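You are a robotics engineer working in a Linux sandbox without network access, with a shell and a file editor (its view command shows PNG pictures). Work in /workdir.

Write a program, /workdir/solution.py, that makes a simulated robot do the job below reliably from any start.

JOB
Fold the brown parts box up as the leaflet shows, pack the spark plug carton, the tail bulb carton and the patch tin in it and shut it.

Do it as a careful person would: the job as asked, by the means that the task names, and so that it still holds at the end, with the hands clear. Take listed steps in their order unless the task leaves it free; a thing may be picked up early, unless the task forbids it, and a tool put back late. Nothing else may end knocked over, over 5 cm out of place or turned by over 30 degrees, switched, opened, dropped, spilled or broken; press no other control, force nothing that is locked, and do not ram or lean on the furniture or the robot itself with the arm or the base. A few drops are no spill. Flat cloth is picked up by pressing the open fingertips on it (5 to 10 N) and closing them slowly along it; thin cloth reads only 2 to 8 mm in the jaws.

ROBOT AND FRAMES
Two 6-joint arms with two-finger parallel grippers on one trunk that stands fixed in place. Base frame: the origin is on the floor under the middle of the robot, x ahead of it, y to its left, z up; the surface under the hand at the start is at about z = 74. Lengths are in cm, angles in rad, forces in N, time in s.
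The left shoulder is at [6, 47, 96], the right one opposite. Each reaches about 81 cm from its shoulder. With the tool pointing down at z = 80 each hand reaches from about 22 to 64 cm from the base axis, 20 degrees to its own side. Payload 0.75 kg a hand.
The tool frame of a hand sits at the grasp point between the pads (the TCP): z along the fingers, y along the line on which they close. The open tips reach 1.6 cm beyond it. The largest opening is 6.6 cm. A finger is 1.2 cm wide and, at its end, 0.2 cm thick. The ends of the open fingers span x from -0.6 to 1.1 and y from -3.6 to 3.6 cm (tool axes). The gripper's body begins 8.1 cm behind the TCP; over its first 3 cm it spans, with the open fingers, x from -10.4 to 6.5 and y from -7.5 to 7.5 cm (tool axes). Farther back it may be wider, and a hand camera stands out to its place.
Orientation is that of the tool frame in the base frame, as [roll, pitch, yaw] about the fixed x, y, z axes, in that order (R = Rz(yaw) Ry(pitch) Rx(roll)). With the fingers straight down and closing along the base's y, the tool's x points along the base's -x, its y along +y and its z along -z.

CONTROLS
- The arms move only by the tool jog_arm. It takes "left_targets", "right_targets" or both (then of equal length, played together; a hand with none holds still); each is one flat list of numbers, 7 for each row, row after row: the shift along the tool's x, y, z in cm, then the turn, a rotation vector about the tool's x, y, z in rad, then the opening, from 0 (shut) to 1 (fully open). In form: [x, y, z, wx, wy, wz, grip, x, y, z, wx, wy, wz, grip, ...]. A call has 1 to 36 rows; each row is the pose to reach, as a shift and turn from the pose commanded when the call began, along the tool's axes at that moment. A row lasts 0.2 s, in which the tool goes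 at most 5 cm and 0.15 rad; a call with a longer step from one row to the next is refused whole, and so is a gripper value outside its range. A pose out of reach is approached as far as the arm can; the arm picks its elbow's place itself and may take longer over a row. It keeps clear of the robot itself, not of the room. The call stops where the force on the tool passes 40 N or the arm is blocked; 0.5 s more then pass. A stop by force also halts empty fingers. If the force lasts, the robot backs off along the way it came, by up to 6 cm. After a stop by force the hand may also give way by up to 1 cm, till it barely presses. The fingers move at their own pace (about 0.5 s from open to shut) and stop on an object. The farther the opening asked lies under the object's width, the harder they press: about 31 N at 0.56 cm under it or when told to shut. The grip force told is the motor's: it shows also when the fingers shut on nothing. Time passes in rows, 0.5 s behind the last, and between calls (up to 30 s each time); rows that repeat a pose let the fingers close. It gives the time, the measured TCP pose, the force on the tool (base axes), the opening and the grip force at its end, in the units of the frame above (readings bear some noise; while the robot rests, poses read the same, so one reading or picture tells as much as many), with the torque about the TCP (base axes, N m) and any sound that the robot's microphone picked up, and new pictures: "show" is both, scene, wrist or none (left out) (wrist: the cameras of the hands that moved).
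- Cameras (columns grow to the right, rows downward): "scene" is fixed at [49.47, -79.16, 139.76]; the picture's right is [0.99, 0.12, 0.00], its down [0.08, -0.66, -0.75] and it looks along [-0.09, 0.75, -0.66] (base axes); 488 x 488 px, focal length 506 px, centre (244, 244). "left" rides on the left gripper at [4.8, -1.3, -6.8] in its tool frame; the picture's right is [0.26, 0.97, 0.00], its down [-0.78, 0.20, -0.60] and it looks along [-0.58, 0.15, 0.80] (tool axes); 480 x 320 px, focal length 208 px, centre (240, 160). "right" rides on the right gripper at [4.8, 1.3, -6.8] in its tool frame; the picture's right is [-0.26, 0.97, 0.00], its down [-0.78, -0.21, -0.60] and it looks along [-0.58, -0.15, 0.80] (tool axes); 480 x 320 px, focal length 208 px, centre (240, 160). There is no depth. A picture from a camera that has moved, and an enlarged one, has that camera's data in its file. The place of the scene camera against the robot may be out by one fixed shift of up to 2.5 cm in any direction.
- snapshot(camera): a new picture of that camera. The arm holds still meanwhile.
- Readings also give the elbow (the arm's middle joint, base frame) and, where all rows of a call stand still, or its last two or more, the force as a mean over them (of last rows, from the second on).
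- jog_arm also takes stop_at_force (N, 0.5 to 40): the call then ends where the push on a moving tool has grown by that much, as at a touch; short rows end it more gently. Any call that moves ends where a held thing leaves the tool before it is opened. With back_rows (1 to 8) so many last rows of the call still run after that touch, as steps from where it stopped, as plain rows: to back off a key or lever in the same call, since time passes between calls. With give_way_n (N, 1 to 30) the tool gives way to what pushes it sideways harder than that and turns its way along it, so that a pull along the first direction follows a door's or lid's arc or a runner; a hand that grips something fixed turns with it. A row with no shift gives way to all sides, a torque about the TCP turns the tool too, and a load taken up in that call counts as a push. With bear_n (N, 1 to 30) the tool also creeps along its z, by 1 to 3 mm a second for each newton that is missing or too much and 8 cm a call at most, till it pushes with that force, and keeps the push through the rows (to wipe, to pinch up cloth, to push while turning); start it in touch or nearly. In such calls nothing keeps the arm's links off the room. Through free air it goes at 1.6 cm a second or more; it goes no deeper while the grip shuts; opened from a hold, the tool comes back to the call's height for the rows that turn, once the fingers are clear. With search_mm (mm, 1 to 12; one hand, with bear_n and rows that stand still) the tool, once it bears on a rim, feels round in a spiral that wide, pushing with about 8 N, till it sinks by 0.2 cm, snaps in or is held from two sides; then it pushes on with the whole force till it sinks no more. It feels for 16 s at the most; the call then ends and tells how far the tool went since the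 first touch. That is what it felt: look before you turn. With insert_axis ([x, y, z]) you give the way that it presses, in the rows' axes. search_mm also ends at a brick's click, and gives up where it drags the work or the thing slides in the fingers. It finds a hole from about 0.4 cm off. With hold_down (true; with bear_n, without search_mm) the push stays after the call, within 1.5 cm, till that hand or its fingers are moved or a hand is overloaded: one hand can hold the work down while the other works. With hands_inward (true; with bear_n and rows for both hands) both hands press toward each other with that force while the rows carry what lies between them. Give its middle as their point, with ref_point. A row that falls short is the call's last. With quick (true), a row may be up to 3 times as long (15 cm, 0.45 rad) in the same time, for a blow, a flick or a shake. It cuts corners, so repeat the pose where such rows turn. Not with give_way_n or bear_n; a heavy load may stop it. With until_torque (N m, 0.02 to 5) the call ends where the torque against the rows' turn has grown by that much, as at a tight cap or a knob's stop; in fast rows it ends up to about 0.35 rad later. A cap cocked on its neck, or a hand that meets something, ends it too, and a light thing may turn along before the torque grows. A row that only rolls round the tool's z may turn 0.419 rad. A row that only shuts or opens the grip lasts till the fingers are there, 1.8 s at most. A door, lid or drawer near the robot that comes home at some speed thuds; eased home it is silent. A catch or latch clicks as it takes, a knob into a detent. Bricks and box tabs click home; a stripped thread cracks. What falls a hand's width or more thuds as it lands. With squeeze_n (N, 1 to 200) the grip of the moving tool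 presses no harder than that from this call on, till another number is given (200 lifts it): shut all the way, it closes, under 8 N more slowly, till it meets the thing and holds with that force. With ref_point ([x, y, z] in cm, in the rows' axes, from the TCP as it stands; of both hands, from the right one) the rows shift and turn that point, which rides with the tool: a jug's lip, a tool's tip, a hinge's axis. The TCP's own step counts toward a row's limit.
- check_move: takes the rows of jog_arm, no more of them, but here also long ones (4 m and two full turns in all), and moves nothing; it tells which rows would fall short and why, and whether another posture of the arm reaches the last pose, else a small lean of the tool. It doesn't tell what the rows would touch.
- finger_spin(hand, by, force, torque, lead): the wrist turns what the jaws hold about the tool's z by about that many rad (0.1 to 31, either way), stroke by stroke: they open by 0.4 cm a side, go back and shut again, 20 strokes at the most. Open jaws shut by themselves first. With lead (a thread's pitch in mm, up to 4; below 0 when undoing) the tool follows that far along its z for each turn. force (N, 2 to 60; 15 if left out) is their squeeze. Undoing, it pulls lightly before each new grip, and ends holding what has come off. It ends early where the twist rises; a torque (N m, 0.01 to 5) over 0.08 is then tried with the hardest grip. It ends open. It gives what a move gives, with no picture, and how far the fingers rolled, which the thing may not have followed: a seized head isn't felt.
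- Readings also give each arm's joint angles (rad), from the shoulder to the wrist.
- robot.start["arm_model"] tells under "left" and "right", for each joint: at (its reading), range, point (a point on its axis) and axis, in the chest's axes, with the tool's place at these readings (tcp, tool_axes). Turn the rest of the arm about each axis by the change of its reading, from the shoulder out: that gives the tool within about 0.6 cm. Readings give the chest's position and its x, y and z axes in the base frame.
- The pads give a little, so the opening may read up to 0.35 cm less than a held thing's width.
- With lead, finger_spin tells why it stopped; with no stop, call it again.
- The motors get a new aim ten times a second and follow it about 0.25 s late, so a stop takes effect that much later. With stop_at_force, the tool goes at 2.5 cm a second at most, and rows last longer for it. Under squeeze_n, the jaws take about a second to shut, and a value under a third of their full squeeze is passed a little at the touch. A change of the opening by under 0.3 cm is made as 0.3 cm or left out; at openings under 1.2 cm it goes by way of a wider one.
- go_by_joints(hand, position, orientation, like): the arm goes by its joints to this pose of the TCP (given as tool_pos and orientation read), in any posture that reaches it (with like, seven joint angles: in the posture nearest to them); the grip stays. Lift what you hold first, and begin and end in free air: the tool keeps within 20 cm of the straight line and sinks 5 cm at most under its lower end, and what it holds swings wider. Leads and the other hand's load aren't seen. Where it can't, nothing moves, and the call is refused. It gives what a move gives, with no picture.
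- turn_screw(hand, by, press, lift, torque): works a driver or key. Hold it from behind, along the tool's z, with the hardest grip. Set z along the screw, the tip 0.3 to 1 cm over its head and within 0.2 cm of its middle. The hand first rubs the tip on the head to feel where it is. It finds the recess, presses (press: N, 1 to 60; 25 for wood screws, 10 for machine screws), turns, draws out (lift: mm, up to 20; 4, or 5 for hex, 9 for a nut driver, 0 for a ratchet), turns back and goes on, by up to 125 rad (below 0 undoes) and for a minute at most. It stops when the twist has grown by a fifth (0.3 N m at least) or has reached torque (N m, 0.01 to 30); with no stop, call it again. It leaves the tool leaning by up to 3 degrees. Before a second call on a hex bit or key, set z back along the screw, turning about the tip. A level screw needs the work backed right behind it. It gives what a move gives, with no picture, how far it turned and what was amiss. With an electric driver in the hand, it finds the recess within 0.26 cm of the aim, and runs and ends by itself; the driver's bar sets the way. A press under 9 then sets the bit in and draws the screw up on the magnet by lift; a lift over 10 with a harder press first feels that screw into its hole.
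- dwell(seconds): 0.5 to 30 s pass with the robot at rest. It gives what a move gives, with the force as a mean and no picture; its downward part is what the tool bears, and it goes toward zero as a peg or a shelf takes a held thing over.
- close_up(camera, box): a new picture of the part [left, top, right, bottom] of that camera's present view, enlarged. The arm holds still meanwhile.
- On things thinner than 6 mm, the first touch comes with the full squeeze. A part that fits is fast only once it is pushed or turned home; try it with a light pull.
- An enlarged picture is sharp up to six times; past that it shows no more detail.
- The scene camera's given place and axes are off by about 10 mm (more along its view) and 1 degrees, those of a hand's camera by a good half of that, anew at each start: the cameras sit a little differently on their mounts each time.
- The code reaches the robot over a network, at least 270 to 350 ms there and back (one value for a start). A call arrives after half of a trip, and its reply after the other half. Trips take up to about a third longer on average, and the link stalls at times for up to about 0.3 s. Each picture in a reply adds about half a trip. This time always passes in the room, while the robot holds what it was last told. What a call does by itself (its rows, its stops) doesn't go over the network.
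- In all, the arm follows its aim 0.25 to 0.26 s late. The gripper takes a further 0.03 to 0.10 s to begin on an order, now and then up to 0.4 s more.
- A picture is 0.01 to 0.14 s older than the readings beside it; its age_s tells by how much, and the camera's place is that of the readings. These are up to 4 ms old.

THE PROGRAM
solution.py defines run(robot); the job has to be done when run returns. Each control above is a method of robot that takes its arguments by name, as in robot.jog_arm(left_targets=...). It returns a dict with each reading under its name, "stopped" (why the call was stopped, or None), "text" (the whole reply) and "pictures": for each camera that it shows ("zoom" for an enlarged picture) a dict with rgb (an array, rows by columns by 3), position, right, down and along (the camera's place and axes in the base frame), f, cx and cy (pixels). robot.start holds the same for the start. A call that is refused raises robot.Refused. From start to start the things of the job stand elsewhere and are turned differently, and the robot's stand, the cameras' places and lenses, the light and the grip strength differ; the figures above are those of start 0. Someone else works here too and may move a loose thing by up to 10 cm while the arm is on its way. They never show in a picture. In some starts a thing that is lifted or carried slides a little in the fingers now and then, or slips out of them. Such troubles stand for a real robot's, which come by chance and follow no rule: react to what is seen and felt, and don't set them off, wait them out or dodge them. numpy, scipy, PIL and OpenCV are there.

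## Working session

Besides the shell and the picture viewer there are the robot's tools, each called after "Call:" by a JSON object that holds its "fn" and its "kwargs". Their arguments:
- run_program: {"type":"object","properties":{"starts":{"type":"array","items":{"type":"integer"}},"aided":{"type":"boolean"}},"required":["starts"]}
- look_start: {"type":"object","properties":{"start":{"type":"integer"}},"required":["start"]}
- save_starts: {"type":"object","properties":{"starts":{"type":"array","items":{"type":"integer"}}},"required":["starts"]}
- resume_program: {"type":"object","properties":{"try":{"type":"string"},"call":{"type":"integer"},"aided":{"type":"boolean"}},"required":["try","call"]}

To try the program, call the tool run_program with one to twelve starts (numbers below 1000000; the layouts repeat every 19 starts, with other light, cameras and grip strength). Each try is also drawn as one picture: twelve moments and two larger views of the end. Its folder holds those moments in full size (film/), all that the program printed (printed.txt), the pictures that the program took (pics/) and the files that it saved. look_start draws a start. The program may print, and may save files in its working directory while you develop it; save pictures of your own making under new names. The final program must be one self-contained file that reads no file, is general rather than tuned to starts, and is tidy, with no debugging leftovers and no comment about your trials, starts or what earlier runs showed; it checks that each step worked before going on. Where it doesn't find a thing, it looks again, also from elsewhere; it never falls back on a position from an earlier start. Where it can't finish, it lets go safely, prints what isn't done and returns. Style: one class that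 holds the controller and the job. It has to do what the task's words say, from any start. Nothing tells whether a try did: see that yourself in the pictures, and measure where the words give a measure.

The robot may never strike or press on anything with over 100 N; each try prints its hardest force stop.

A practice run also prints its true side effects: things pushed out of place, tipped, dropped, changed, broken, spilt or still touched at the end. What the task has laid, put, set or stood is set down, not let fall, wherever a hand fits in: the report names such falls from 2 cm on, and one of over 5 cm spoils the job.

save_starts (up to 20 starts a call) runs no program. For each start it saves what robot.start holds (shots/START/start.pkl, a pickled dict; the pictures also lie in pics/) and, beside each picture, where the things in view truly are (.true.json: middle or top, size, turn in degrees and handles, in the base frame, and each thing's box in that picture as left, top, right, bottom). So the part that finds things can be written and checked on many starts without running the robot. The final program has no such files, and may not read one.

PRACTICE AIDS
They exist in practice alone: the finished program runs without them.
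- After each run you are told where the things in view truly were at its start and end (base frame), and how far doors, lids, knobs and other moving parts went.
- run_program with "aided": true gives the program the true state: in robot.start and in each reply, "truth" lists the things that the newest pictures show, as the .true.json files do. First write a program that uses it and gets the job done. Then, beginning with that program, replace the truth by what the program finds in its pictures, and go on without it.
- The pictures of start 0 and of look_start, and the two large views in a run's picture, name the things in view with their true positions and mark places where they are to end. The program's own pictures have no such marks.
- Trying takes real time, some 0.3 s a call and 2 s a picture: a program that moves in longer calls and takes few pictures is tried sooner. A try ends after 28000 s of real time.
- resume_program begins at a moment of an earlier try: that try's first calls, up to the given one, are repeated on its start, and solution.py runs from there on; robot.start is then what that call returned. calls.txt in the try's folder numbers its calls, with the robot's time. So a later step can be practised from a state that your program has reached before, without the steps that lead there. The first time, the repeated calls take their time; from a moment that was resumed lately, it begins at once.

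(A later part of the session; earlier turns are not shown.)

```bash
cd /workdir; head -30 runs/042_start11/printed.txt; echo; cat dev/lib.py
```

```text
3 pressed in (-0.84 -0.17 0.33) out (5.68 -0.07 0.04) w 6.53 sh 0.4 F [ 3 -2 19]  box(0.0,0.0,0.1) y180 t0
4 shut in (-0.57 -0.16 0.28) out (5.62 -0.12 -0.01) w 6.19 sh 0.3 F [-2  1 20]  box(0.3,0.0,0.1) y180 t0
5 peel in (-0.21 -0.32 0.41) out (4.17 -0.32 1.17) w 4.45 sh -0.0 F [ 3 -1 16]  box(0.6,-0.2,0.1) y180 t0
6 peel in (1.38 -0.75 0.51) out (1.44 -0.75 0.55) w 0.07 sh 0.4 F [0 1 7]  box(1.8,-0.8,0.1) y-178 t0
7 open in (-0.26 0.06 0.28) out (6.34 0.03 0.32) w 6.6 sh 0.4 F [ 1 -3  2]  box(1.1,-0.2,0.1) y-179 t0
8 again in (0.46 -0.11 0.88) out (5.15 -0.10 0.08) w 4.76 sh 0.4 F [ 1 -1 -1]  box(-0.0,-0.1,0.2) y-179 t0
9 wedge in (2.06 -0.10 0.51) out (4.43 -0.09 0.10) w 2.41 sh 0.8 F [ 2 -3 -1]  box(-0.5,0.0,0.2) y-180 t0
10 lift in (3.08 0.06 1.22) out (3.15 0.06 1.21) w 0.07 sh 0.1 F [ 0  1 -2]  box(-0.9,0.0,0.2) y179 t0
11 lift in (2.63 0.02 2.46) out (2.70 0.02 2.46) w 0.07 sh -0.2 F [ 0  0 -2]  box(-0.9,0.0,0.2) y179 t0
12 captured in (0.72 -0.03 3.61) out (0.79 -0.03 3.61) w 0.07 sh 0.2 F [-2  2  0]  box(-0.9,0.0,0.2) y179 t0
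13 over in (-2.17 -0.04 2.84) out (-2.12 -0.04 2.89) w 0.07 sh 0.1 F [-1  0  1]  box(-0.9,0.0,0.2) y179 t0
14 held in (-2.22 -0.06 2.73) out (-2.17 -0.06 2.78) w 0.07 sh 0.5 F [0 0 1]  box(-0.9,0.0,0.2) y179 t0
16 back in (0.49 0.02 3.55) out (0.56 0.02 3.55) w 0.07 sh 1.0 F [ 2 -4 -2]  box(-0.9,0.0,0.2) y179 t0
slid [44.3  6.5 74. ]  box(0.0,0.0,0.2) y179 t0
20 off l [14.86 -9.75  8.57] err [ 0.1  -0.02 -0.12] F [ 0  2 -1]  box(0.0,0.0,0.2) y179 t0
WARN left [-0.52  1.21  0.56 -0.41  1.24  1.16]
Traceback (most recent call last):
  File "solution.py", line 269, in run
    crease(d,'left',(-9.65,-3,0),(-1,0,0),(0,1,0),5.07,lambda r:np.interp(r,[-10,0,40],[28,22,3])); letgo(d,'left')
    ~~~~~~^^^^^^^^^^^^^^^^^^^^^^^^^^^^^^^^^^^^^^^^^^^^^^^^^^^^^^^^^^^^^^^^^^^^^^^^^^^^^^^^^^^^^^^^
  File "solution.py", line 232, in crease
    k.go((m,.15,ro,6.6),(m,.15,ro,6.6,P),step=.5,rest=2,tag='pressed')
    ~~~~^^^^^^^^^^^^^^^^^^^^^^^^^^^^^^^^^^^^^^^^^^^^^^^^^^^^^^^^^^^^^^
  File "solution.py", line 219, in go
    s.d.go(**{s.h:[s.way(*w) for w in ws]},**k)
    ~~~~~~^^^^^^^^^^^^^^^^^^^^^^^^^^^^^^^^^^^^^

import numpy as np, pickle, os, sys, re
from scipy.spatial.transform import Rotation as Rot
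np.set_printoptions(precision=2,suppress=True,linewidth=200)
A=np.array
rad=np.radians; deg=np.degrees
SH={'left':A([6,47,96.]),'right':A([6,-47,96.])}
def unit(v):
    v=A(v,float); return v/np.linalg.norm(v)
def rotv(v): return Rot.from_rotvec(v).as_matrix()
def vrot(R): return Rot.from_matrix(R).as_rotvec()
ELB=A([5.95,0,30.]); FORE=30.; HAND=19.97
QLO=A([-3.05,-1.81,0.035,-3.05,-1.83,-3.05]); QHI=A([3.05,1.22,3.1,3.05,2.2,3.05])
def Ry(a):
    c,s=np.cos(a),np.sin(a); return A([[c,0,s],[0,1,0],[-s,0,c]])
def Rz(a):
    c,s=np.cos(a),np.sin(a); return A([[c,-s,0],[s,c,0],[0,0,1.]])
def joints(h,r):
    q=A(r[h+'_joint angles'])[[0,1,3,4,5,6]]
    return q*([-1,1,1,-1,1,-1] if h=='left' else 1)
def fk(h,q,jac=False):
    R0=Rz(q[0]); S=SH[h]; R1=R0@Ry(q[1]); E=S+R1@ELB
    R2=R1@Ry(q[2]); W=E+R2[:,2]*FORE
    R3=R2@Rz(q[3]); R4=R3@Ry(q[4]); R=R4@Rz(q[5]); P=W+R[:,2]*HAND
    if not jac: return P,R
    ax=A([[0,0,1.],R0[:,1],R0[:,1],R2[:,2],R3[:,1],R[:,2]]); pt=A([S,S,E,W,W,W])
    return P,R,np.vstack([np.cross(ax,P-pt).T,ax.T])
def ik(h,P,R,near=None):
    W=P-R[:,2]*HAND-SH[h]; q0=np.arctan2(W[1],W[0]); r=np.hypot(W[0],W[1]); d=np.hypot(r,W[2]); U=np.linalg.norm(ELB); off=np.arctan2(ELB[0],ELB[2])
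    c=(d*d-U*U-FORE*FORE)/(2*U*FORE)
    if abs(c)>1: return None
    b=np.arccos(c); q1=np.arctan2(r,W[2])-np.arctan2(FORE*np.sin(b),U+FORE*np.cos(b))-off; q2=b+off
    M=(Rz(q0)@Ry(q1+q2)).T@R
    q4=np.arccos(np.clip(M[2,2],-1,1)); q3=np.arctan2(M[1,2],M[0,2]); q5=np.arctan2(M[2,1],-M[2,0])
    w=lambda a:(a+np.pi)%(2*np.pi)-np.pi
    c=[A([q0,q1,q2,q3,q4,q5]),A([q0,q1,q2,w(q3+np.pi),-q4,w(q5+np.pi)])]
    if near is None: return c[0]
    return min(c,key=lambda q:np.abs(q-near).sum())
def tool_R(az,tilt,spin=0):
    """tool leaning by tilt (deg) toward azimuth az; spin 0: bracket on top, fingers close across"""
    return Rz(rad(az))@Ry(-rad(tilt))@np.diag([-1.,1,-1])@Rz(rad(spin))
def frame(z,y):
    z=unit(z); y=A(y,float); y=unit(y-z*(y@z)); return np.stack([np.cross(y,z),y,z],1)
KP=A([43,215,215,78,37,10.4]); TIP=A([.35,0,1.65])
def weight(h,q):
    R0=Rz(q[0]); R1=R0@Ry(q[1]); R2=R1@Ry(q[2]); R3=R2@Rz(q[3]); E=R1@ELB; W=E+R2[:,2]*30; G=W+(R3@Ry(q[4]))[:,2]*8
    out=lambda p:p@R0[:,0]
    return 0.0981*A([0,.48*out(E)+.85*out(E+R2[:,2]*15)+.95*out(G),.85*out(R2[:,2]*15)+.95*out(G-E),-.95*np.cross(R2[:,2],G-W)[2],-.95*np.cross(R3[:,1],G-W)[2],0])
def sag(g): return g*A([0,2.6,2.0,5,3,0])/1000
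def fric(g): return (A([1.3,1,3,1.5,3,1])+A([0,1.65,1,0,0,0])*np.abs(g))/1000
PARTS=['right side','left side','right front ear','left front ear','right back ear','left back ear','front wall','wall top','inner wall','back wall','lid','right lid wing','left lid wing','lid flap']
SHORT=['Rs','Ls','Rfe','Lfe','Rbe','Lbe','fw','top','in','bw','lid','Rw','Lw','flap']
OFFS={11:{'left':[1.97,-.22,-.39,-4.64,1.66,3.61],'right':[-1.4,.86,-1.45,1.56,2.98,-3.36]},9:{'left':[.32,.52,-.9,-.02,1.63,3.38],'right':[-.37,-1.06,1.99,2.85,-3.67,-.78]}}
class Dev:
    full=1
    def __init__(s,robot,start=11):
        s.robot=robot; s.r=robot.start; s.n=0; s.scene=robot.start['pictures'].get('scene') or pickle.load(open(f'/workdir/shots/{start}/start.pkl','rb'))['pictures']['scene']
        s.off={h:rad(OFFS[start][h]) for h in SH}
        s.cmd={h:fk(h,joints(h,s.r)-sag(weight(h,joints(h,s.r)))) for h in SH}; s.grip={h:1.0 for h in SH}
        s.aim={h:s.read(h) for h in SH}; s.dirn={h:np.zeros(6) for h in SH}; s.bias={h:np.zeros(6) for h in SH}; s.trim={h:np.zeros(6) for h in SH}
        s.F={h:np.zeros(3) for h in SH}; s.qlast={h:s.q(h) for h in SH}; s.loc={h:TIP for h in SH}; s.truth={}; s.note(s.r); s.fix()
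    def note(s,r):
        if 'left_tool_pos' in r: s.r=r
        s.seen={}
        for x in r.get('truth') or []: s.seen[x['name'].replace('brown parts ','').replace('box ','')]=x
        s.truth.update(s.seen)
        if r.get('stopped'): print('STOPPED',r['stopped'])
        for l in r['text'].split('\n'):
            if 'sound' in l or 'click' in l or 'heard' in l or 'short' in l: print('NOTE',l)
        return r
    def call(s,name,**k):
        s.n+=1
        r=s.note(getattr(s.robot,name)(**k))
        if name in('jog_arm','dwell'):
            with open('joints.txt','a') as f:
                for h in SH:
                    if name=='dwell' or h+'_targets' in k:
                        q=joints(h,r); qc=ik(h,*s.cmd[h],q); qa=ik(h,*s.aim[h],q)
                        if qc is not None and qa is not None: print(s.n,h[0],'q',q,'D',((qc-q)*1000).round(),'E',((q+s.off[h]-qa)*1000).round(),'dir',s.dirn[h].round(1),'t',s.trim[h]*[1,1,1,100,100,100],'e',s.read(h)[0]-s.aim[h][0],'F',A(r[h+'_force']).round(),file=f)
        return r
    def q(s,h):
        q=joints(h,s.r); q1=ik(h,A(s.r[h+'_tool_pos']),Rot.from_euler('xyz',s.r[h+'_orientation']).as_matrix(),q)
        return q+s.off[h]
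    def read(s,h): return fk(h,s.q(h))
    def command(s,h,q,f):
        P,R,J=fk(h,q,True); g=weight(h,q)
        Jt=J[:3]+np.cross(J[3:].T,R@s.loc[h]).T
        dq=Jt.T@(f*[s.full,s.full,1])/100/KP; dq[0]=Jt[:,0]@f/100/KP[0]
        q1=q+dq
        s.dirn[h]=np.clip(s.dirn[h]+(q1-s.qlast[h])/0.002,-1,1); s.qlast[h]=q1
        P,R=fk(h,q1-s.off[h]+s.dirn[h]*fric(g-dq*KP)-sag(g)); return P+s.trim[h][:3],rotv(s.trim[h][3:])@R
    def rows(s,h,way,step,turn):
        p,R=s.aim[h]; g=s.grip[h]; F=s.F[h]; out=[]; warn=None; q=s.q(h); qq=ik(h,p,R,q); q=q if qq is None else qq
        for w in way:
            w=tuple(w)+(None,)*4
            p1=A(w[0],float) if w[0] is not None else p; R1=w[1] if w[1] is not None else R; g1=w[2] if w[2] is not None else g
            F1=A(w[3],float) if w[3] is not None else F
            v=vrot(R.T@R1); n=max(1,int(np.ceil(max(np.linalg.norm(p1-p)/min(step,2.5),np.linalg.norm(v)/turn,(np.linalg.norm(F1)-np.linalg.norm(F))/3))))
            for i in range(1,n+1):
                pp,RR=p+(p1-p)*i/n,R@rotv(v*i/n); q1=ik(h,pp,RR,q)
                if q1 is None or (q1<QLO).any() or (q1>QHI).any(): raise RuntimeError(f'UNREACH {h} {pp} {q1}')
                else:
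                    if np.abs(q1-q).max()>.35 or abs(q1[4])<.25 or q1[1]>1.12: warn=q1
                    q=q1; pp,RR=s.command(h,q,F+(F1-F)*i/n)
                out.append((pp,RR,g1))
            p,R,g,F=p1,R1,g1,F1
        s.aim[h]=(p,R); s.F[h]=F
        if warn is not None: print('WARN',h,warn)
        return out
    def send(s,rows,rest=1,show='none',**kw):
        n=max(map(len,rows.values()))+rest
        todo=[{h:rows[h][min(i,len(rows[h])-1)] for h in rows} for i in range(n)]
        while todo:
            gap=max(max(np.linalg.norm(todo[0][h][0]-s.cmd[h][0])/4.5,np.linalg.norm(vrot(s.cmd[h][1].T@todo[0][h][1]))/.14) for h in rows); m=int(gap)+1
            todo[:0]=[{h:(s.cmd[h][0]+(t[0]-s.cmd[h][0])*i/m,s.cmd[h][1]@rotv(vrot(s.cmd[h][1].T@t[1])*i/m),s.grip[h]) for h,t in todo[0].items()} for i in range(1,m)]
            now,todo=todo[:36],todo[36:]; a={}
            for h in rows:
                p,R=s.cmd[h]; f=[]
                for t in now: p1,R1,g=t[h]; f+=list(R.T@(p1-p))+list(vrot(R.T@R1))+[g]
                a[h+'_targets']=[float(x) for x in f]; s.cmd[h]=(p1,R1); s.grip[h]=g
            s.call('jog_arm',show='none' if todo else show,**a,**kw)
            why=s.r['stopped']
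            if why:
                for h in rows: q=joints(h,s.r); P,R=fk(h,q-sag(weight(h,q))); s.cmd[h]=(P+s.trim[h][:3],rotv(s.trim[h][3:])@R)
                if 'held thing' not in why: break
                i=int(re.search(r'row (\d+)',why).group(1)); todo[:0]=now[i-1:]
        return s.r
    def go(s,left=None,right=None,step=3.0,turn=0.11,**kw):
        return s.send({h:s.rows(h,w,step,turn) for h,w in (('left',left),('right',right)) if w},**kw)
    def settle(s,*hs,tol=.15,n=2):
        for k in range(n):
            rows={}
            for h in hs:
                p,R=s.read(h); pa,Ra=s.aim[h]; e=np.r_[pa-p,vrot(Ra@R.T)]
                if np.linalg.norm(e[:3])<tol and np.linalg.norm(e[3:])<.012: continue
                s.trim[h]+=e*[.75,.75,.75,.5,.5,.5]; qm=s.q(h); q=ik(h,pa,Ra,qm); s.qlast[h]=q-(q-qm)*.75
                rows[h]=[(*s.command(h,q,np.zeros(3)),s.grip[h])]
            if not rows: break
            s.send(rows,rest=1)
    def tip(s,h,way,loc=None,**kw):
        """way of (point in box frame, R, grip, force in box frame) for the tool point loc"""
        if loc is not None: s.loc[h]=A(loc,float)
        R=s.aim[h][1]; out=[]
        for w in way:
            w=tuple(w)+(None,)*3
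            R=w[1] if w[1] is not None else R
            out.append((s.B(*w[0])-R@s.loc[h],R,w[2],s.bR@A(w[3],float) if w[3] is not None else None))
        if kw.pop('dry',False): return out
        return s.go(**{h:out},**kw)
    def at(s,h):
        p,R=s.read(h); return s.toB(p+R@s.loc[h])
    def rep(s,h,tag=''):
        p,R=s.read(h); pc,Rc=s.aim[h]
        print(s.n,tag,h[0],s.at(h),'err',s.bR.T@(p-pc),'F',(s.bR.T@A(s.r.get(h+'_mean force',s.r[h+'_force']))).round(0).astype(int),s.ang())
    def zoom(s,p=None,h=18):
        c=s.scene; p=s.B(0,0,3) if p is None else p
        d=A(p)-c['position']; z=d@c['along']
        u=c['cx']+c['f']*(d@c['right'])/z; v=c['cy']+c['f']*(d@c['down'])/z; h=h*c['f']/z
        u=np.clip(u,h,488-h); v=np.clip(v,h,488-h)
        return s.call('close_up',camera='scene',box=[int(u-h),int(v-h),int(u+h),int(v+h)])
    def ang(s):
        b=s.seen.get('box'); t=' '.join(f"{k}={s.seen[n]['now']:.0f}" for k,n in zip(SHORT,PARTS) if n in s.seen and abs(s.seen[n]['now'])>0.5)
        if b:
            c=s.toB(b['centre']); t+=f" box({c[0]:.1f},{c[1]:.1f},{c[2]:.1f}) y{b['yaw']:.0f} t{b['tilt']}"
        return t
    def fix(s):
        b=s.truth['box']; s.bc=A([b['centre'][0],b['centre'][1],74.0]); s.bR=Rz(rad(b['yaw']))
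    def B(s,x,y,z=0): return s.bc+s.bR@A([x,y,z],float)
    def toB(s,p): return s.bR.T@(A(p)-s.bc)
    def jog(s,h,dqs,grip=None,**kw):
        """raw joint steps added to the command"""
        q=ik(h,*s.cmd[h],s.q(h)); rows=[]
        if grip is not None: s.grip[h]=grip
        for dq in dqs: q=q+A(dq)/1000; rows.append((*fk(h,q),s.grip[h]))
        return s.send({h:rows},**kw)
    def waist(s,h):
        """tangential force (N) from the waist's deflection"""
        q=joints(h,s.r); qc=ik(h,*s.cmd[h],q); P=fk(h,q)[0]-SH[h]
        return (qc[0]-q[0]-s.bias[h][0]*-1)*KP[0]/np.hypot(*P[:2])*100
    def resync(s,up=4):
        """after a resume: lift both hands and tie the commanded pose to the readings"""
        a={}
        for h in SH:
            R=Rot.from_euler('xyz',s.r[h+'_orientation']).as_matrix(); s.grip[h]=round(min(1,max(0,s.r[h+'_width']/6.59)),2)
            a[h+'_targets']=[float(x) for k in(1,2,3,3) for x in [*(R.T@A([0,0,up*k/3])),0,0,0,s.grip[h]]]
        s.call('jog_arm',**a)
        for h in SH:
            q=joints(h,s.r); g=weight(h,q); s.dirn[h]=A([0,-1,0,0,0,0.])
            s.cmd[h]=fk(h,q-sag(g)+s.dirn[h]*fric(g)); s.aim[h]=s.read(h); s.qlast[h]=s.q(h); s.F[h]=np.zeros(3)
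    def pad(s,n,e,tilt,spin=10,lean=0,w=6.6):
        """tool that pushes along n (box frame) with the pad of its rear finger, pointing down and toward e; returns R and the finger's low corner"""
        n=s.bR@unit(n); e=s.bR@unit(e); U=A([0,0,1.])
        z=e*np.sin(rad(tilt))-U*np.cos(rad(tilt)); up=e*np.cos(rad(tilt))+U*np.sin(rad(tilt))
        L=rotv(np.cross(n,U)*rad(lean)); m=n*np.cos(rad(spin))+up*np.sin(rad(spin)); x=-(up*np.cos(rad(spin))-n*np.sin(rad(spin)))
        R=L@np.stack([x,np.cross(z,x),z],1)
        return R,A([.85,-np.sign(R[:,1]@n)*w/2,1.65])
    def rep2(s,tag=''):
        print(s.n,tag,'L',s.at('left'),'%.1f'%s.waist('left'),'R',s.at('right'),'%.1f'%s.waist('right'),s.ang())
    def two(s,l,r,**k):
        return s.go(left=s.tip('left',l,dry=True) if l else None,right=s.tip('right',r,dry=True) if r else None,**k)
    def save(s,name):
        pickle.dump({k:v for k,v in s.__dict__.items() if k!='robot'},open(name+'.pkl','wb')); print('saved',name,'at call',s.n)
    def load(s,f):
        s.__dict__.update(pickle.load(open(f,'rb')))
    def jaw(s,n,e,tilt,roll=0,sgn=None):
        """tool closing along n (box frame), leaning so that it points down and toward e; roll raises the finger on the +n side"""
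        n=s.bR@unit(n); e=s.bR@unit(e); U=A([0,0,1.])
        z=e*np.sin(rad(tilt))-U*np.cos(rad(tilt)); x=-(e*np.cos(rad(tilt))+U*np.sin(rad(tilt)))
        R=np.stack([x,np.cross(z,x),z],1)
        return rotv(np.cross(n,U)*rad(roll))@R,np.sign(R[:,1]@n)
```

```bash
cd /workdir; cat dev/prim.py; cat dev/e11.py; cat runs/042_start11/joints.txt | head -60; ls runs | tail -5; ls dev tools
```

```text
U=A([0,0,1.]); N=None
class Pinch:
    """one hand pivoting about a fingertip, in the plane square to a crease"""
    def __init__(s,d,h,hinge,n,e,tilt):
        s.d,s.h,s.hinge,s.n,s.e=d,h,A(hinge,float),A(n,float),e; s.tilt=tilt if callable(tilt) else (lambda r:tilt); s.sg=d.jaw(n,e,10)[1]; s.side=-1
    def way(s,u,z,roll,w,P=0,grip=None):
        d=s.d; t=s.tilt(roll); R,_=d.jaw(s.n,s.e,t,roll); d.loc[s.h]=A([.85 if t>0 else -.15,s.side*s.sg*w/2,1.65])
        return (d.B(*(s.hinge+s.n*u+U*z))-R@d.loc[s.h],R,min(1,w/6.6) if grip is None else grip,A([0,0,-P]))
    def go(s,*ws,tag=None,**k):
        s.d.go(**{s.h:[s.way(*w) for w in ws]},**k)
        if tag is not None: s.rep(tag)
    def share(s):
        r=s.d.r; h=s.h; t=A(r[h+'_ft_torque'])@(s.d.bR@np.cross(s.n,U))*100
        return .5+t/max(r[h+'_force'][2],5)/max(r[h+'_width'],3)
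    def rep(s,tag):
        d,h=s.d,s.h; p,R=d.read(h); w=d.r[h+'_width']; f=lambda k:d.toB(p+R@[.85,k*s.sg*w/2,1.65])-s.hinge
        g=lambda v:'(%.2f %.2f %.2f)'%(v@s.n,v@unit(s.e),v[2])
        print(d.n,tag,'in',g(f(-1)),'out',g(f(1)),'w',w,'sh %.1f'%s.share(),'F',A(d.r[h+'_force']).round().astype(int),d.ang())
def crease(d,h,hinge,n,e,r,tilt,P=18,S=7,final=45,hold=30):
    k=Pinch(d,h,hinge,n,e,tilt); g=min(.9,(6.6-r)*.6); u=-g
    k.side=0; ro=-3.1; m=u+3.3
    k.go((m,7,ro,6.6),(m,1.2,ro,6.6)); d.settle(h)
    k.go((m,.15,ro,6.6),(m,.15,ro,6.6,P),step=.5,rest=2,tag='pressed')
    for i in range(4):
        sh=k.share()
        if .35<sh<.8: break
        ro+=np.clip((sh-.55)*2.5,-1.2,1.2); k.go((m,.15,ro,6.6,P),rest=2,tag='seat')
    ro-=.4; k.go((u+(r+g)/2,.15,ro,r+g,P,0),rest=6,squeeze_n=S,tag='shut')
    w=d.r[h+'_width']; k.side=-1; p,R=d.read(h); u=(d.toB(p+R@[.85,-k.sg*w/2,1.65])-k.hinge)@k.n
    k.go((u,.3,10,w-.05,P,0),turn=.06,tag='peel')
    k.go((u,.3,38,w-.3,P,0),turn=.06,tag='peel')
    k.go((u,.3,38,6.6,3),(u,.3,38,6.6,3),(u,.3,0,6.6,3),tag='open'); d.fix()
    k.side=1
    k.go((r+.4,.1,-10,6.6,2),(r+.1,.1,-10,5.6,2),(r,.1,-10,4.8,2),rest=2,tag='again',squeeze_n=12)
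    k.go((r-.1,.1,-10,3.7,0,0),rest=3,tag='wedge')
    def arc(a,roll,w,dd=1.4):
        c,s=np.cos(rad(a)),np.sin(rad(a)); b=rad(roll-6.5)
        return (r*c+.15*s+dd*np.sin(b),.15+r*s-.15*c-dd*np.cos(b),roll,w,0,0)
    k.go(arc(30,-8,2.4),step=.4,tag='lift')
    k.go(arc(50,-4,1.3),step=.4,tag='lift',squeeze_n=20)
    k.go(arc(80,0,.3),step=.4,rest=2,tag='captured')
    k.go(*[arc(83+a,a,.3) for a in np.linspace(10,final,4)],turn=.06,rest=2,tag='over')
    if hold: d.call('dwell',seconds=hold); k.rep('held')
    d.zoom(d.B(*hinge),h=12)
    k.go(*[arc(83+a,a,.3) for a in (35,20,5,0)],turn=.08,tag='back')
    return k
def slide(d,h,x,y,yaw):
    """carry the held blank over the table to this pose"""
    d.fix(); p,R=d.aim[h]; bR=Rz(rad(yaw)); T=bR@d.bR.T
    d.go(**{h:[(A([x,y,74.])+T@(p-d.bc),T@R)]},step=1,turn=.05); d.settle(h); d.fix(); print('slid',d.bc,d.ang())
def letgo(d,h,w=2.5,up=5):
    d.go(**{h:[(N,N,w/6.6)]},rest=2); p,R=d.aim[h]; d.go(**{h:[(p-R[:,2]*up,)]}); d.rep(h,'off')
PARK={'right':(26,-38,100),'left':(26,38,100)}
def run(robot):
    d=Dev(robot)
    d.go(right=[(PARK['right'],)])
    crease(d,'left',(9.65,-3,0),(1,0,0),(0,1,0),5.07,lambda r:np.interp(r,[0,40],[10,30]))
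    slide(d,'left',41,13,180); letgo(d,'left'); d.fix()
    d.go(left=[(d.B(-10,-5,14),)])
    crease(d,'left',(-9.65,-3,0),(-1,0,0),(0,1,0),5.07,lambda r:np.interp(r,[-10,0,40],[28,22,3])); letgo(d,'left')
    d.save('sides')
1 r q [ 0.45 -0.41  2.2  -0.03  1.38  0.45] D [ -7. -18.  -0.  -2.   2.  -8.] E [ 5.  6. -0.  1.  1.  7.] dir [-1. -1.  1. -1.  1. -1.] t [0. 0. 0. 0. 0. 0.] e [-0.04  0.12 -0.12] F [ 2.  1. -0.]
2 l q [-0.98  0.59  1.76 -0.02  0.6   0.64] D [-2. -9.  5. -1. -9.  5.] E [ 0.  2. -5. -1.  6. -4.] dir [-1.  1.  1. -1. -1.  1.] t [0. 0. 0. 0. 0. 0.] e [ 0.03 -0.02 -0.01] F [ 1. -0.  0.]
3 l q [-0.97  0.62  1.77 -0.04  0.58  0.65] D [-6. 21. 18. 12. 11.  3.] E [  4.  -1.   0. -11.   6.  -3.] dir [-1.   1.   1.  -0.4  1.   0.6] t [0. 0. 0. 0. 0. 0.] e [0.   0.12 0.04] F [ 3. -2. 19.]
4 l q [-0.98  0.62  1.76 -0.02  0.58  0.64] D [ 4. 21.  8.  8.  0.  6.] E [-4. -2.  2. -6. 15. -8.] dir [ 0.6  1.  -1.   1.   0.2 -0.9] t [0. 0. 0. 0. 0. 0.] e [-0.41  0.13 -0.02] F [-2.  1. 20.]
5 l q [-0.85  0.65  1.69 -0.36  0.75  0.98] D [-11.  19.  12.   3.  11. -22.] E [12.  2. -1.  0.  1. 12.] dir [ 1.  1. -1. -1.  1.  1.] t [0. 0. 0. 0. 0. 0.] e [ 0.47  0.33 -0.04] F [ 3. -1. 16.]
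6 l q [-0.65  0.85  1.52 -0.77  1.13  1.19] D [-7. -0. -7.  5.  5.  2.] E [  9.  18.  14.  14. -41. -11.] dir [ 1.  1. -1. -1.  1.  1.] t [0. 0. 0. 0. 0. 0.] e [ 0.33  0.73 -1.57] F [0. 1. 7.]
7 l q [-0.96  0.62  1.75 -0.1   0.63  0.72] D [  3. -25.   0.   7.  -3.  -8.] E [-4. -1.  2. -6.  3.  6.] dir [-1. -1.  1.  1. -1. -1.] t [0. 0. 0. 0. 0. 0.] e [-0.3  -0.05 -0.  ] F [ 1. -3.  2.]
8 l q [-1.06  0.57  1.87  0.2   0.46  0.38] D [ -2. -28.   2.   8.  -8.  -3.] E [ 0.  0.  0. -6.  6.  3.] dir [-1. -1.  1.  1. -1. -1.] t [0. 0. 0. 0. 0. 0.] e [-0.09  0.1  -0.04] F [ 1. -1. -1.]
9 l q [-1.07  0.56  1.88  0.21  0.45  0.36] D [ -1. -33.  -4.   3.   0.   0.] E [-0.  1.  4. -2. -4. -1.] dir [-1. -1.  1.  1. -1. -1.] t [0. 0. 0. 0. 0. 0.] e [-0.09  0.09 -0.11] F [ 2. -3. -1.]
10 l q [-1.05  0.55  1.85  0.13  0.5   0.44] D [  5. -36. -13.   2.   5.   2.] E [-3.  3.  1. -3. -3. -1.] dir [ 1. -1. -1. -1.  1.  1.] t [0. 0. 0. 0. 0. 0.] e [-0.19 -0.06 -0.15] F [-0.  1. -2.]
11 l q [-1.01  0.54  1.81  0.01  0.59  0.58] D [  2. -36. -13.   8.   2.  -6.] E [-1.  3.  1. -9.  0.  7.] dir [ 1. -1. -1. -1.  1.  1.] t [0. 0. 0. 0. 0. 0.] e [-0.18 -0.02 -0.14] F [ 0. -0. -2.]
12 l q [-0.95  0.56  1.72 -0.07  0.71  0.69] D [  1.  -8. -14.   0.   5.  -3.] E [ 0.  2.  2. -2. -2.  4.] dir [ 1.  1. -1. -1.  1.  1.] t [0. 0. 0. 0. 0. 0.] e [-0.04  0.03 -0.12] F [-2.  2. -0.]
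13 l q [-0.6   0.94  1.31 -0.79  1.35  1.1 ] D [  3. -10. -13.  -8.   6.  -1.] E [-2.  2.  1.  4. -2.  0.] dir [ 1.  1. -1. -1.  1. -1.] t [0. 0. 0. 0. 0. 0.] e [-0.09  0.03 -0.17] F [-1.  0.  1.]
14 l q [-0.6   0.94  1.31 -0.79  1.35  1.1 ] D [  1. -15. -10.  -5.   4.  -1.] E [ 0.  7. -2.  1.  0.  0.] dir [ 1.  1. -1. -1.  1. -1.] t [0. 0. 0. 0. 0. 0.] e [-0.04  0.06 -0.29] F [-0.  0.  1.]
14 r q [ 0.45 -0.41  2.2  -0.03  1.39  0.45] D [ -5. -11.  -7.   1.  -4.  -8.] E [ 3. -1.  7. -2.  7.  7.] dir [-1. -1.  1. -1.  1. -1.] t [0. 0. 0. 0. 0. 0.] e [-0.3  -0.11 -0.15] F [-0.  1.  0.]
16 l q [-0.94  0.57  1.71 -0.08  0.72  0.69] D [ -2. -40.   1.   7.  -3.  -7.] E [ 0.  6. -2. -6. -1.  6.] dir [-1. -1.  1.  1. -1. -1.] t [0. 0. 0. 0. 0. 0.] e [-0.05 -0.02 -0.22] F [ 2. -4. -2.]
17 l q [-0.91  0.4   2.02 -0.1   0.58  0.74] D [  5. -33.  -0.  -6.  -5.   4.] E [-4.  4.  0.  4.  2. -3.] dir [ 1. -1.  1. -1. -1.  1.] t [0. 0. 0. 0. 0. 0.] e [-0.18  0.03 -0.19] F [ 2. -3. -2.]
18 l q [-0.91  0.4   2.02 -0.11  0.58  0.75] D [  3. -32.  -2.  -1.  -5.   2.] E [ 1.  0.  0. -3.  2.  0.] dir [ 1.  -1.   0.9 -1.  -1.   1. ] t [ 0.14 -0.02  0.14 -0.34 -0.13  0.26] e [-0.03  0.04 -0.02] F [ 1. -2. -2.]
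19 l q [-0.91  0.4   2.02 -0.11  0.58  0.75] D [  3. -32.  -2.  -1.  -4.   2.] E [ 1.  0.  0. -3.  1.  0.] dir [ 1.  -1.   0.9 -1.  -1.   1. ] t [ 0.14 -0.02  0.14 -0.34 -0.13  0.26] e [-0.02  0.02 -0.01] F [ 2. -2. -2.]
20 l q [-0.9   0.26  2.02 -0.08  0.7   0.73] D [  5. -29. -21.   3.  10.  -0.] E [-1.  0.  5. -3. -7.  1.] dir [ 1. -1. -1.  1.  1. -1.] t [ 0.14 -0.02  0.14 -0.34 -0.13  0.26] e [-0.1   0.02 -0.12] F [-0. -2. -1.]
21 l q [-0.62  0.98  0.62 -0.06  1.43  0.89] D [  3. -14. -16.  -1.   1.  -1.] E [ -0.  10. -13.   1.   7.  -0.] dir [ 1.   1.  -1.   1.   1.  -0.2] t [ 0.14 -0.02  0.14 -0.34 -0.13  0.26] e [ 0.03 -0.02 -0.18] F [1. 0. 1.]
22 l q [-0.56  1.21  0.57 -0.33  1.21  1.09] D [  0.  -2. -18.  -9.   4.   5.] E [ 2. -4.  7.  4. -3. -7.] dir [ 1.  1.  1. -1. -1.  1.] t [ 0.14 -0.02  0.14 -0.34 -0.13  0.26] e [ 0.1   0.2  -0.01] F [ 0. -1.  0.]
23 l q [-0.56  1.22  0.57 -0.33  1.2   1.1 ] D [ -3.  -8. -33.  -5.  11.  -0.] E [ 2.  4.  3. -2. -5.  1.] dir [ 0.1  1.  -1.  -1.   0.3  1. ] t [ 0.06 -0.17  0.14 -0.55 -0.15 -0.18] e [ 0.05  0.12 -0.33] F [ 0. -0.  1.]
24 l q [-0.56  1.21  0.56 -0.33  1.21  1.1 ] D [ -2. -32. -35.  -2.  12.  -3.] E [-2. -4. -0. -2.  2.  1.] dir [-0.8 -0.6 -1.  -0.3  1.   0.5] t [ 0.02 -0.27  0.39 -0.54 -0.24 -0.36] e [-0.04 -0.14  0.25] F [ 8. -5. -2.]
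038_start11
039_start11
040_start11
041_start11
042_start11
dev:
e1.py
e10.py
e11.py
e12.py
e13.py
e2.py
e3.py
e4.py
e5.py
e6.py
e7.py
e8.py
e9.py
flat.py
kin.py
lib.py
look.py
prim.py

tools:
fit1.py
fit2.py
fit3.py
fit4.py
fit5.py
geom.py
last.sh
mont.py
r1.py
r2.py
rect.py
t1.py
t2.py
t3.py
t4.py
t5.py
```

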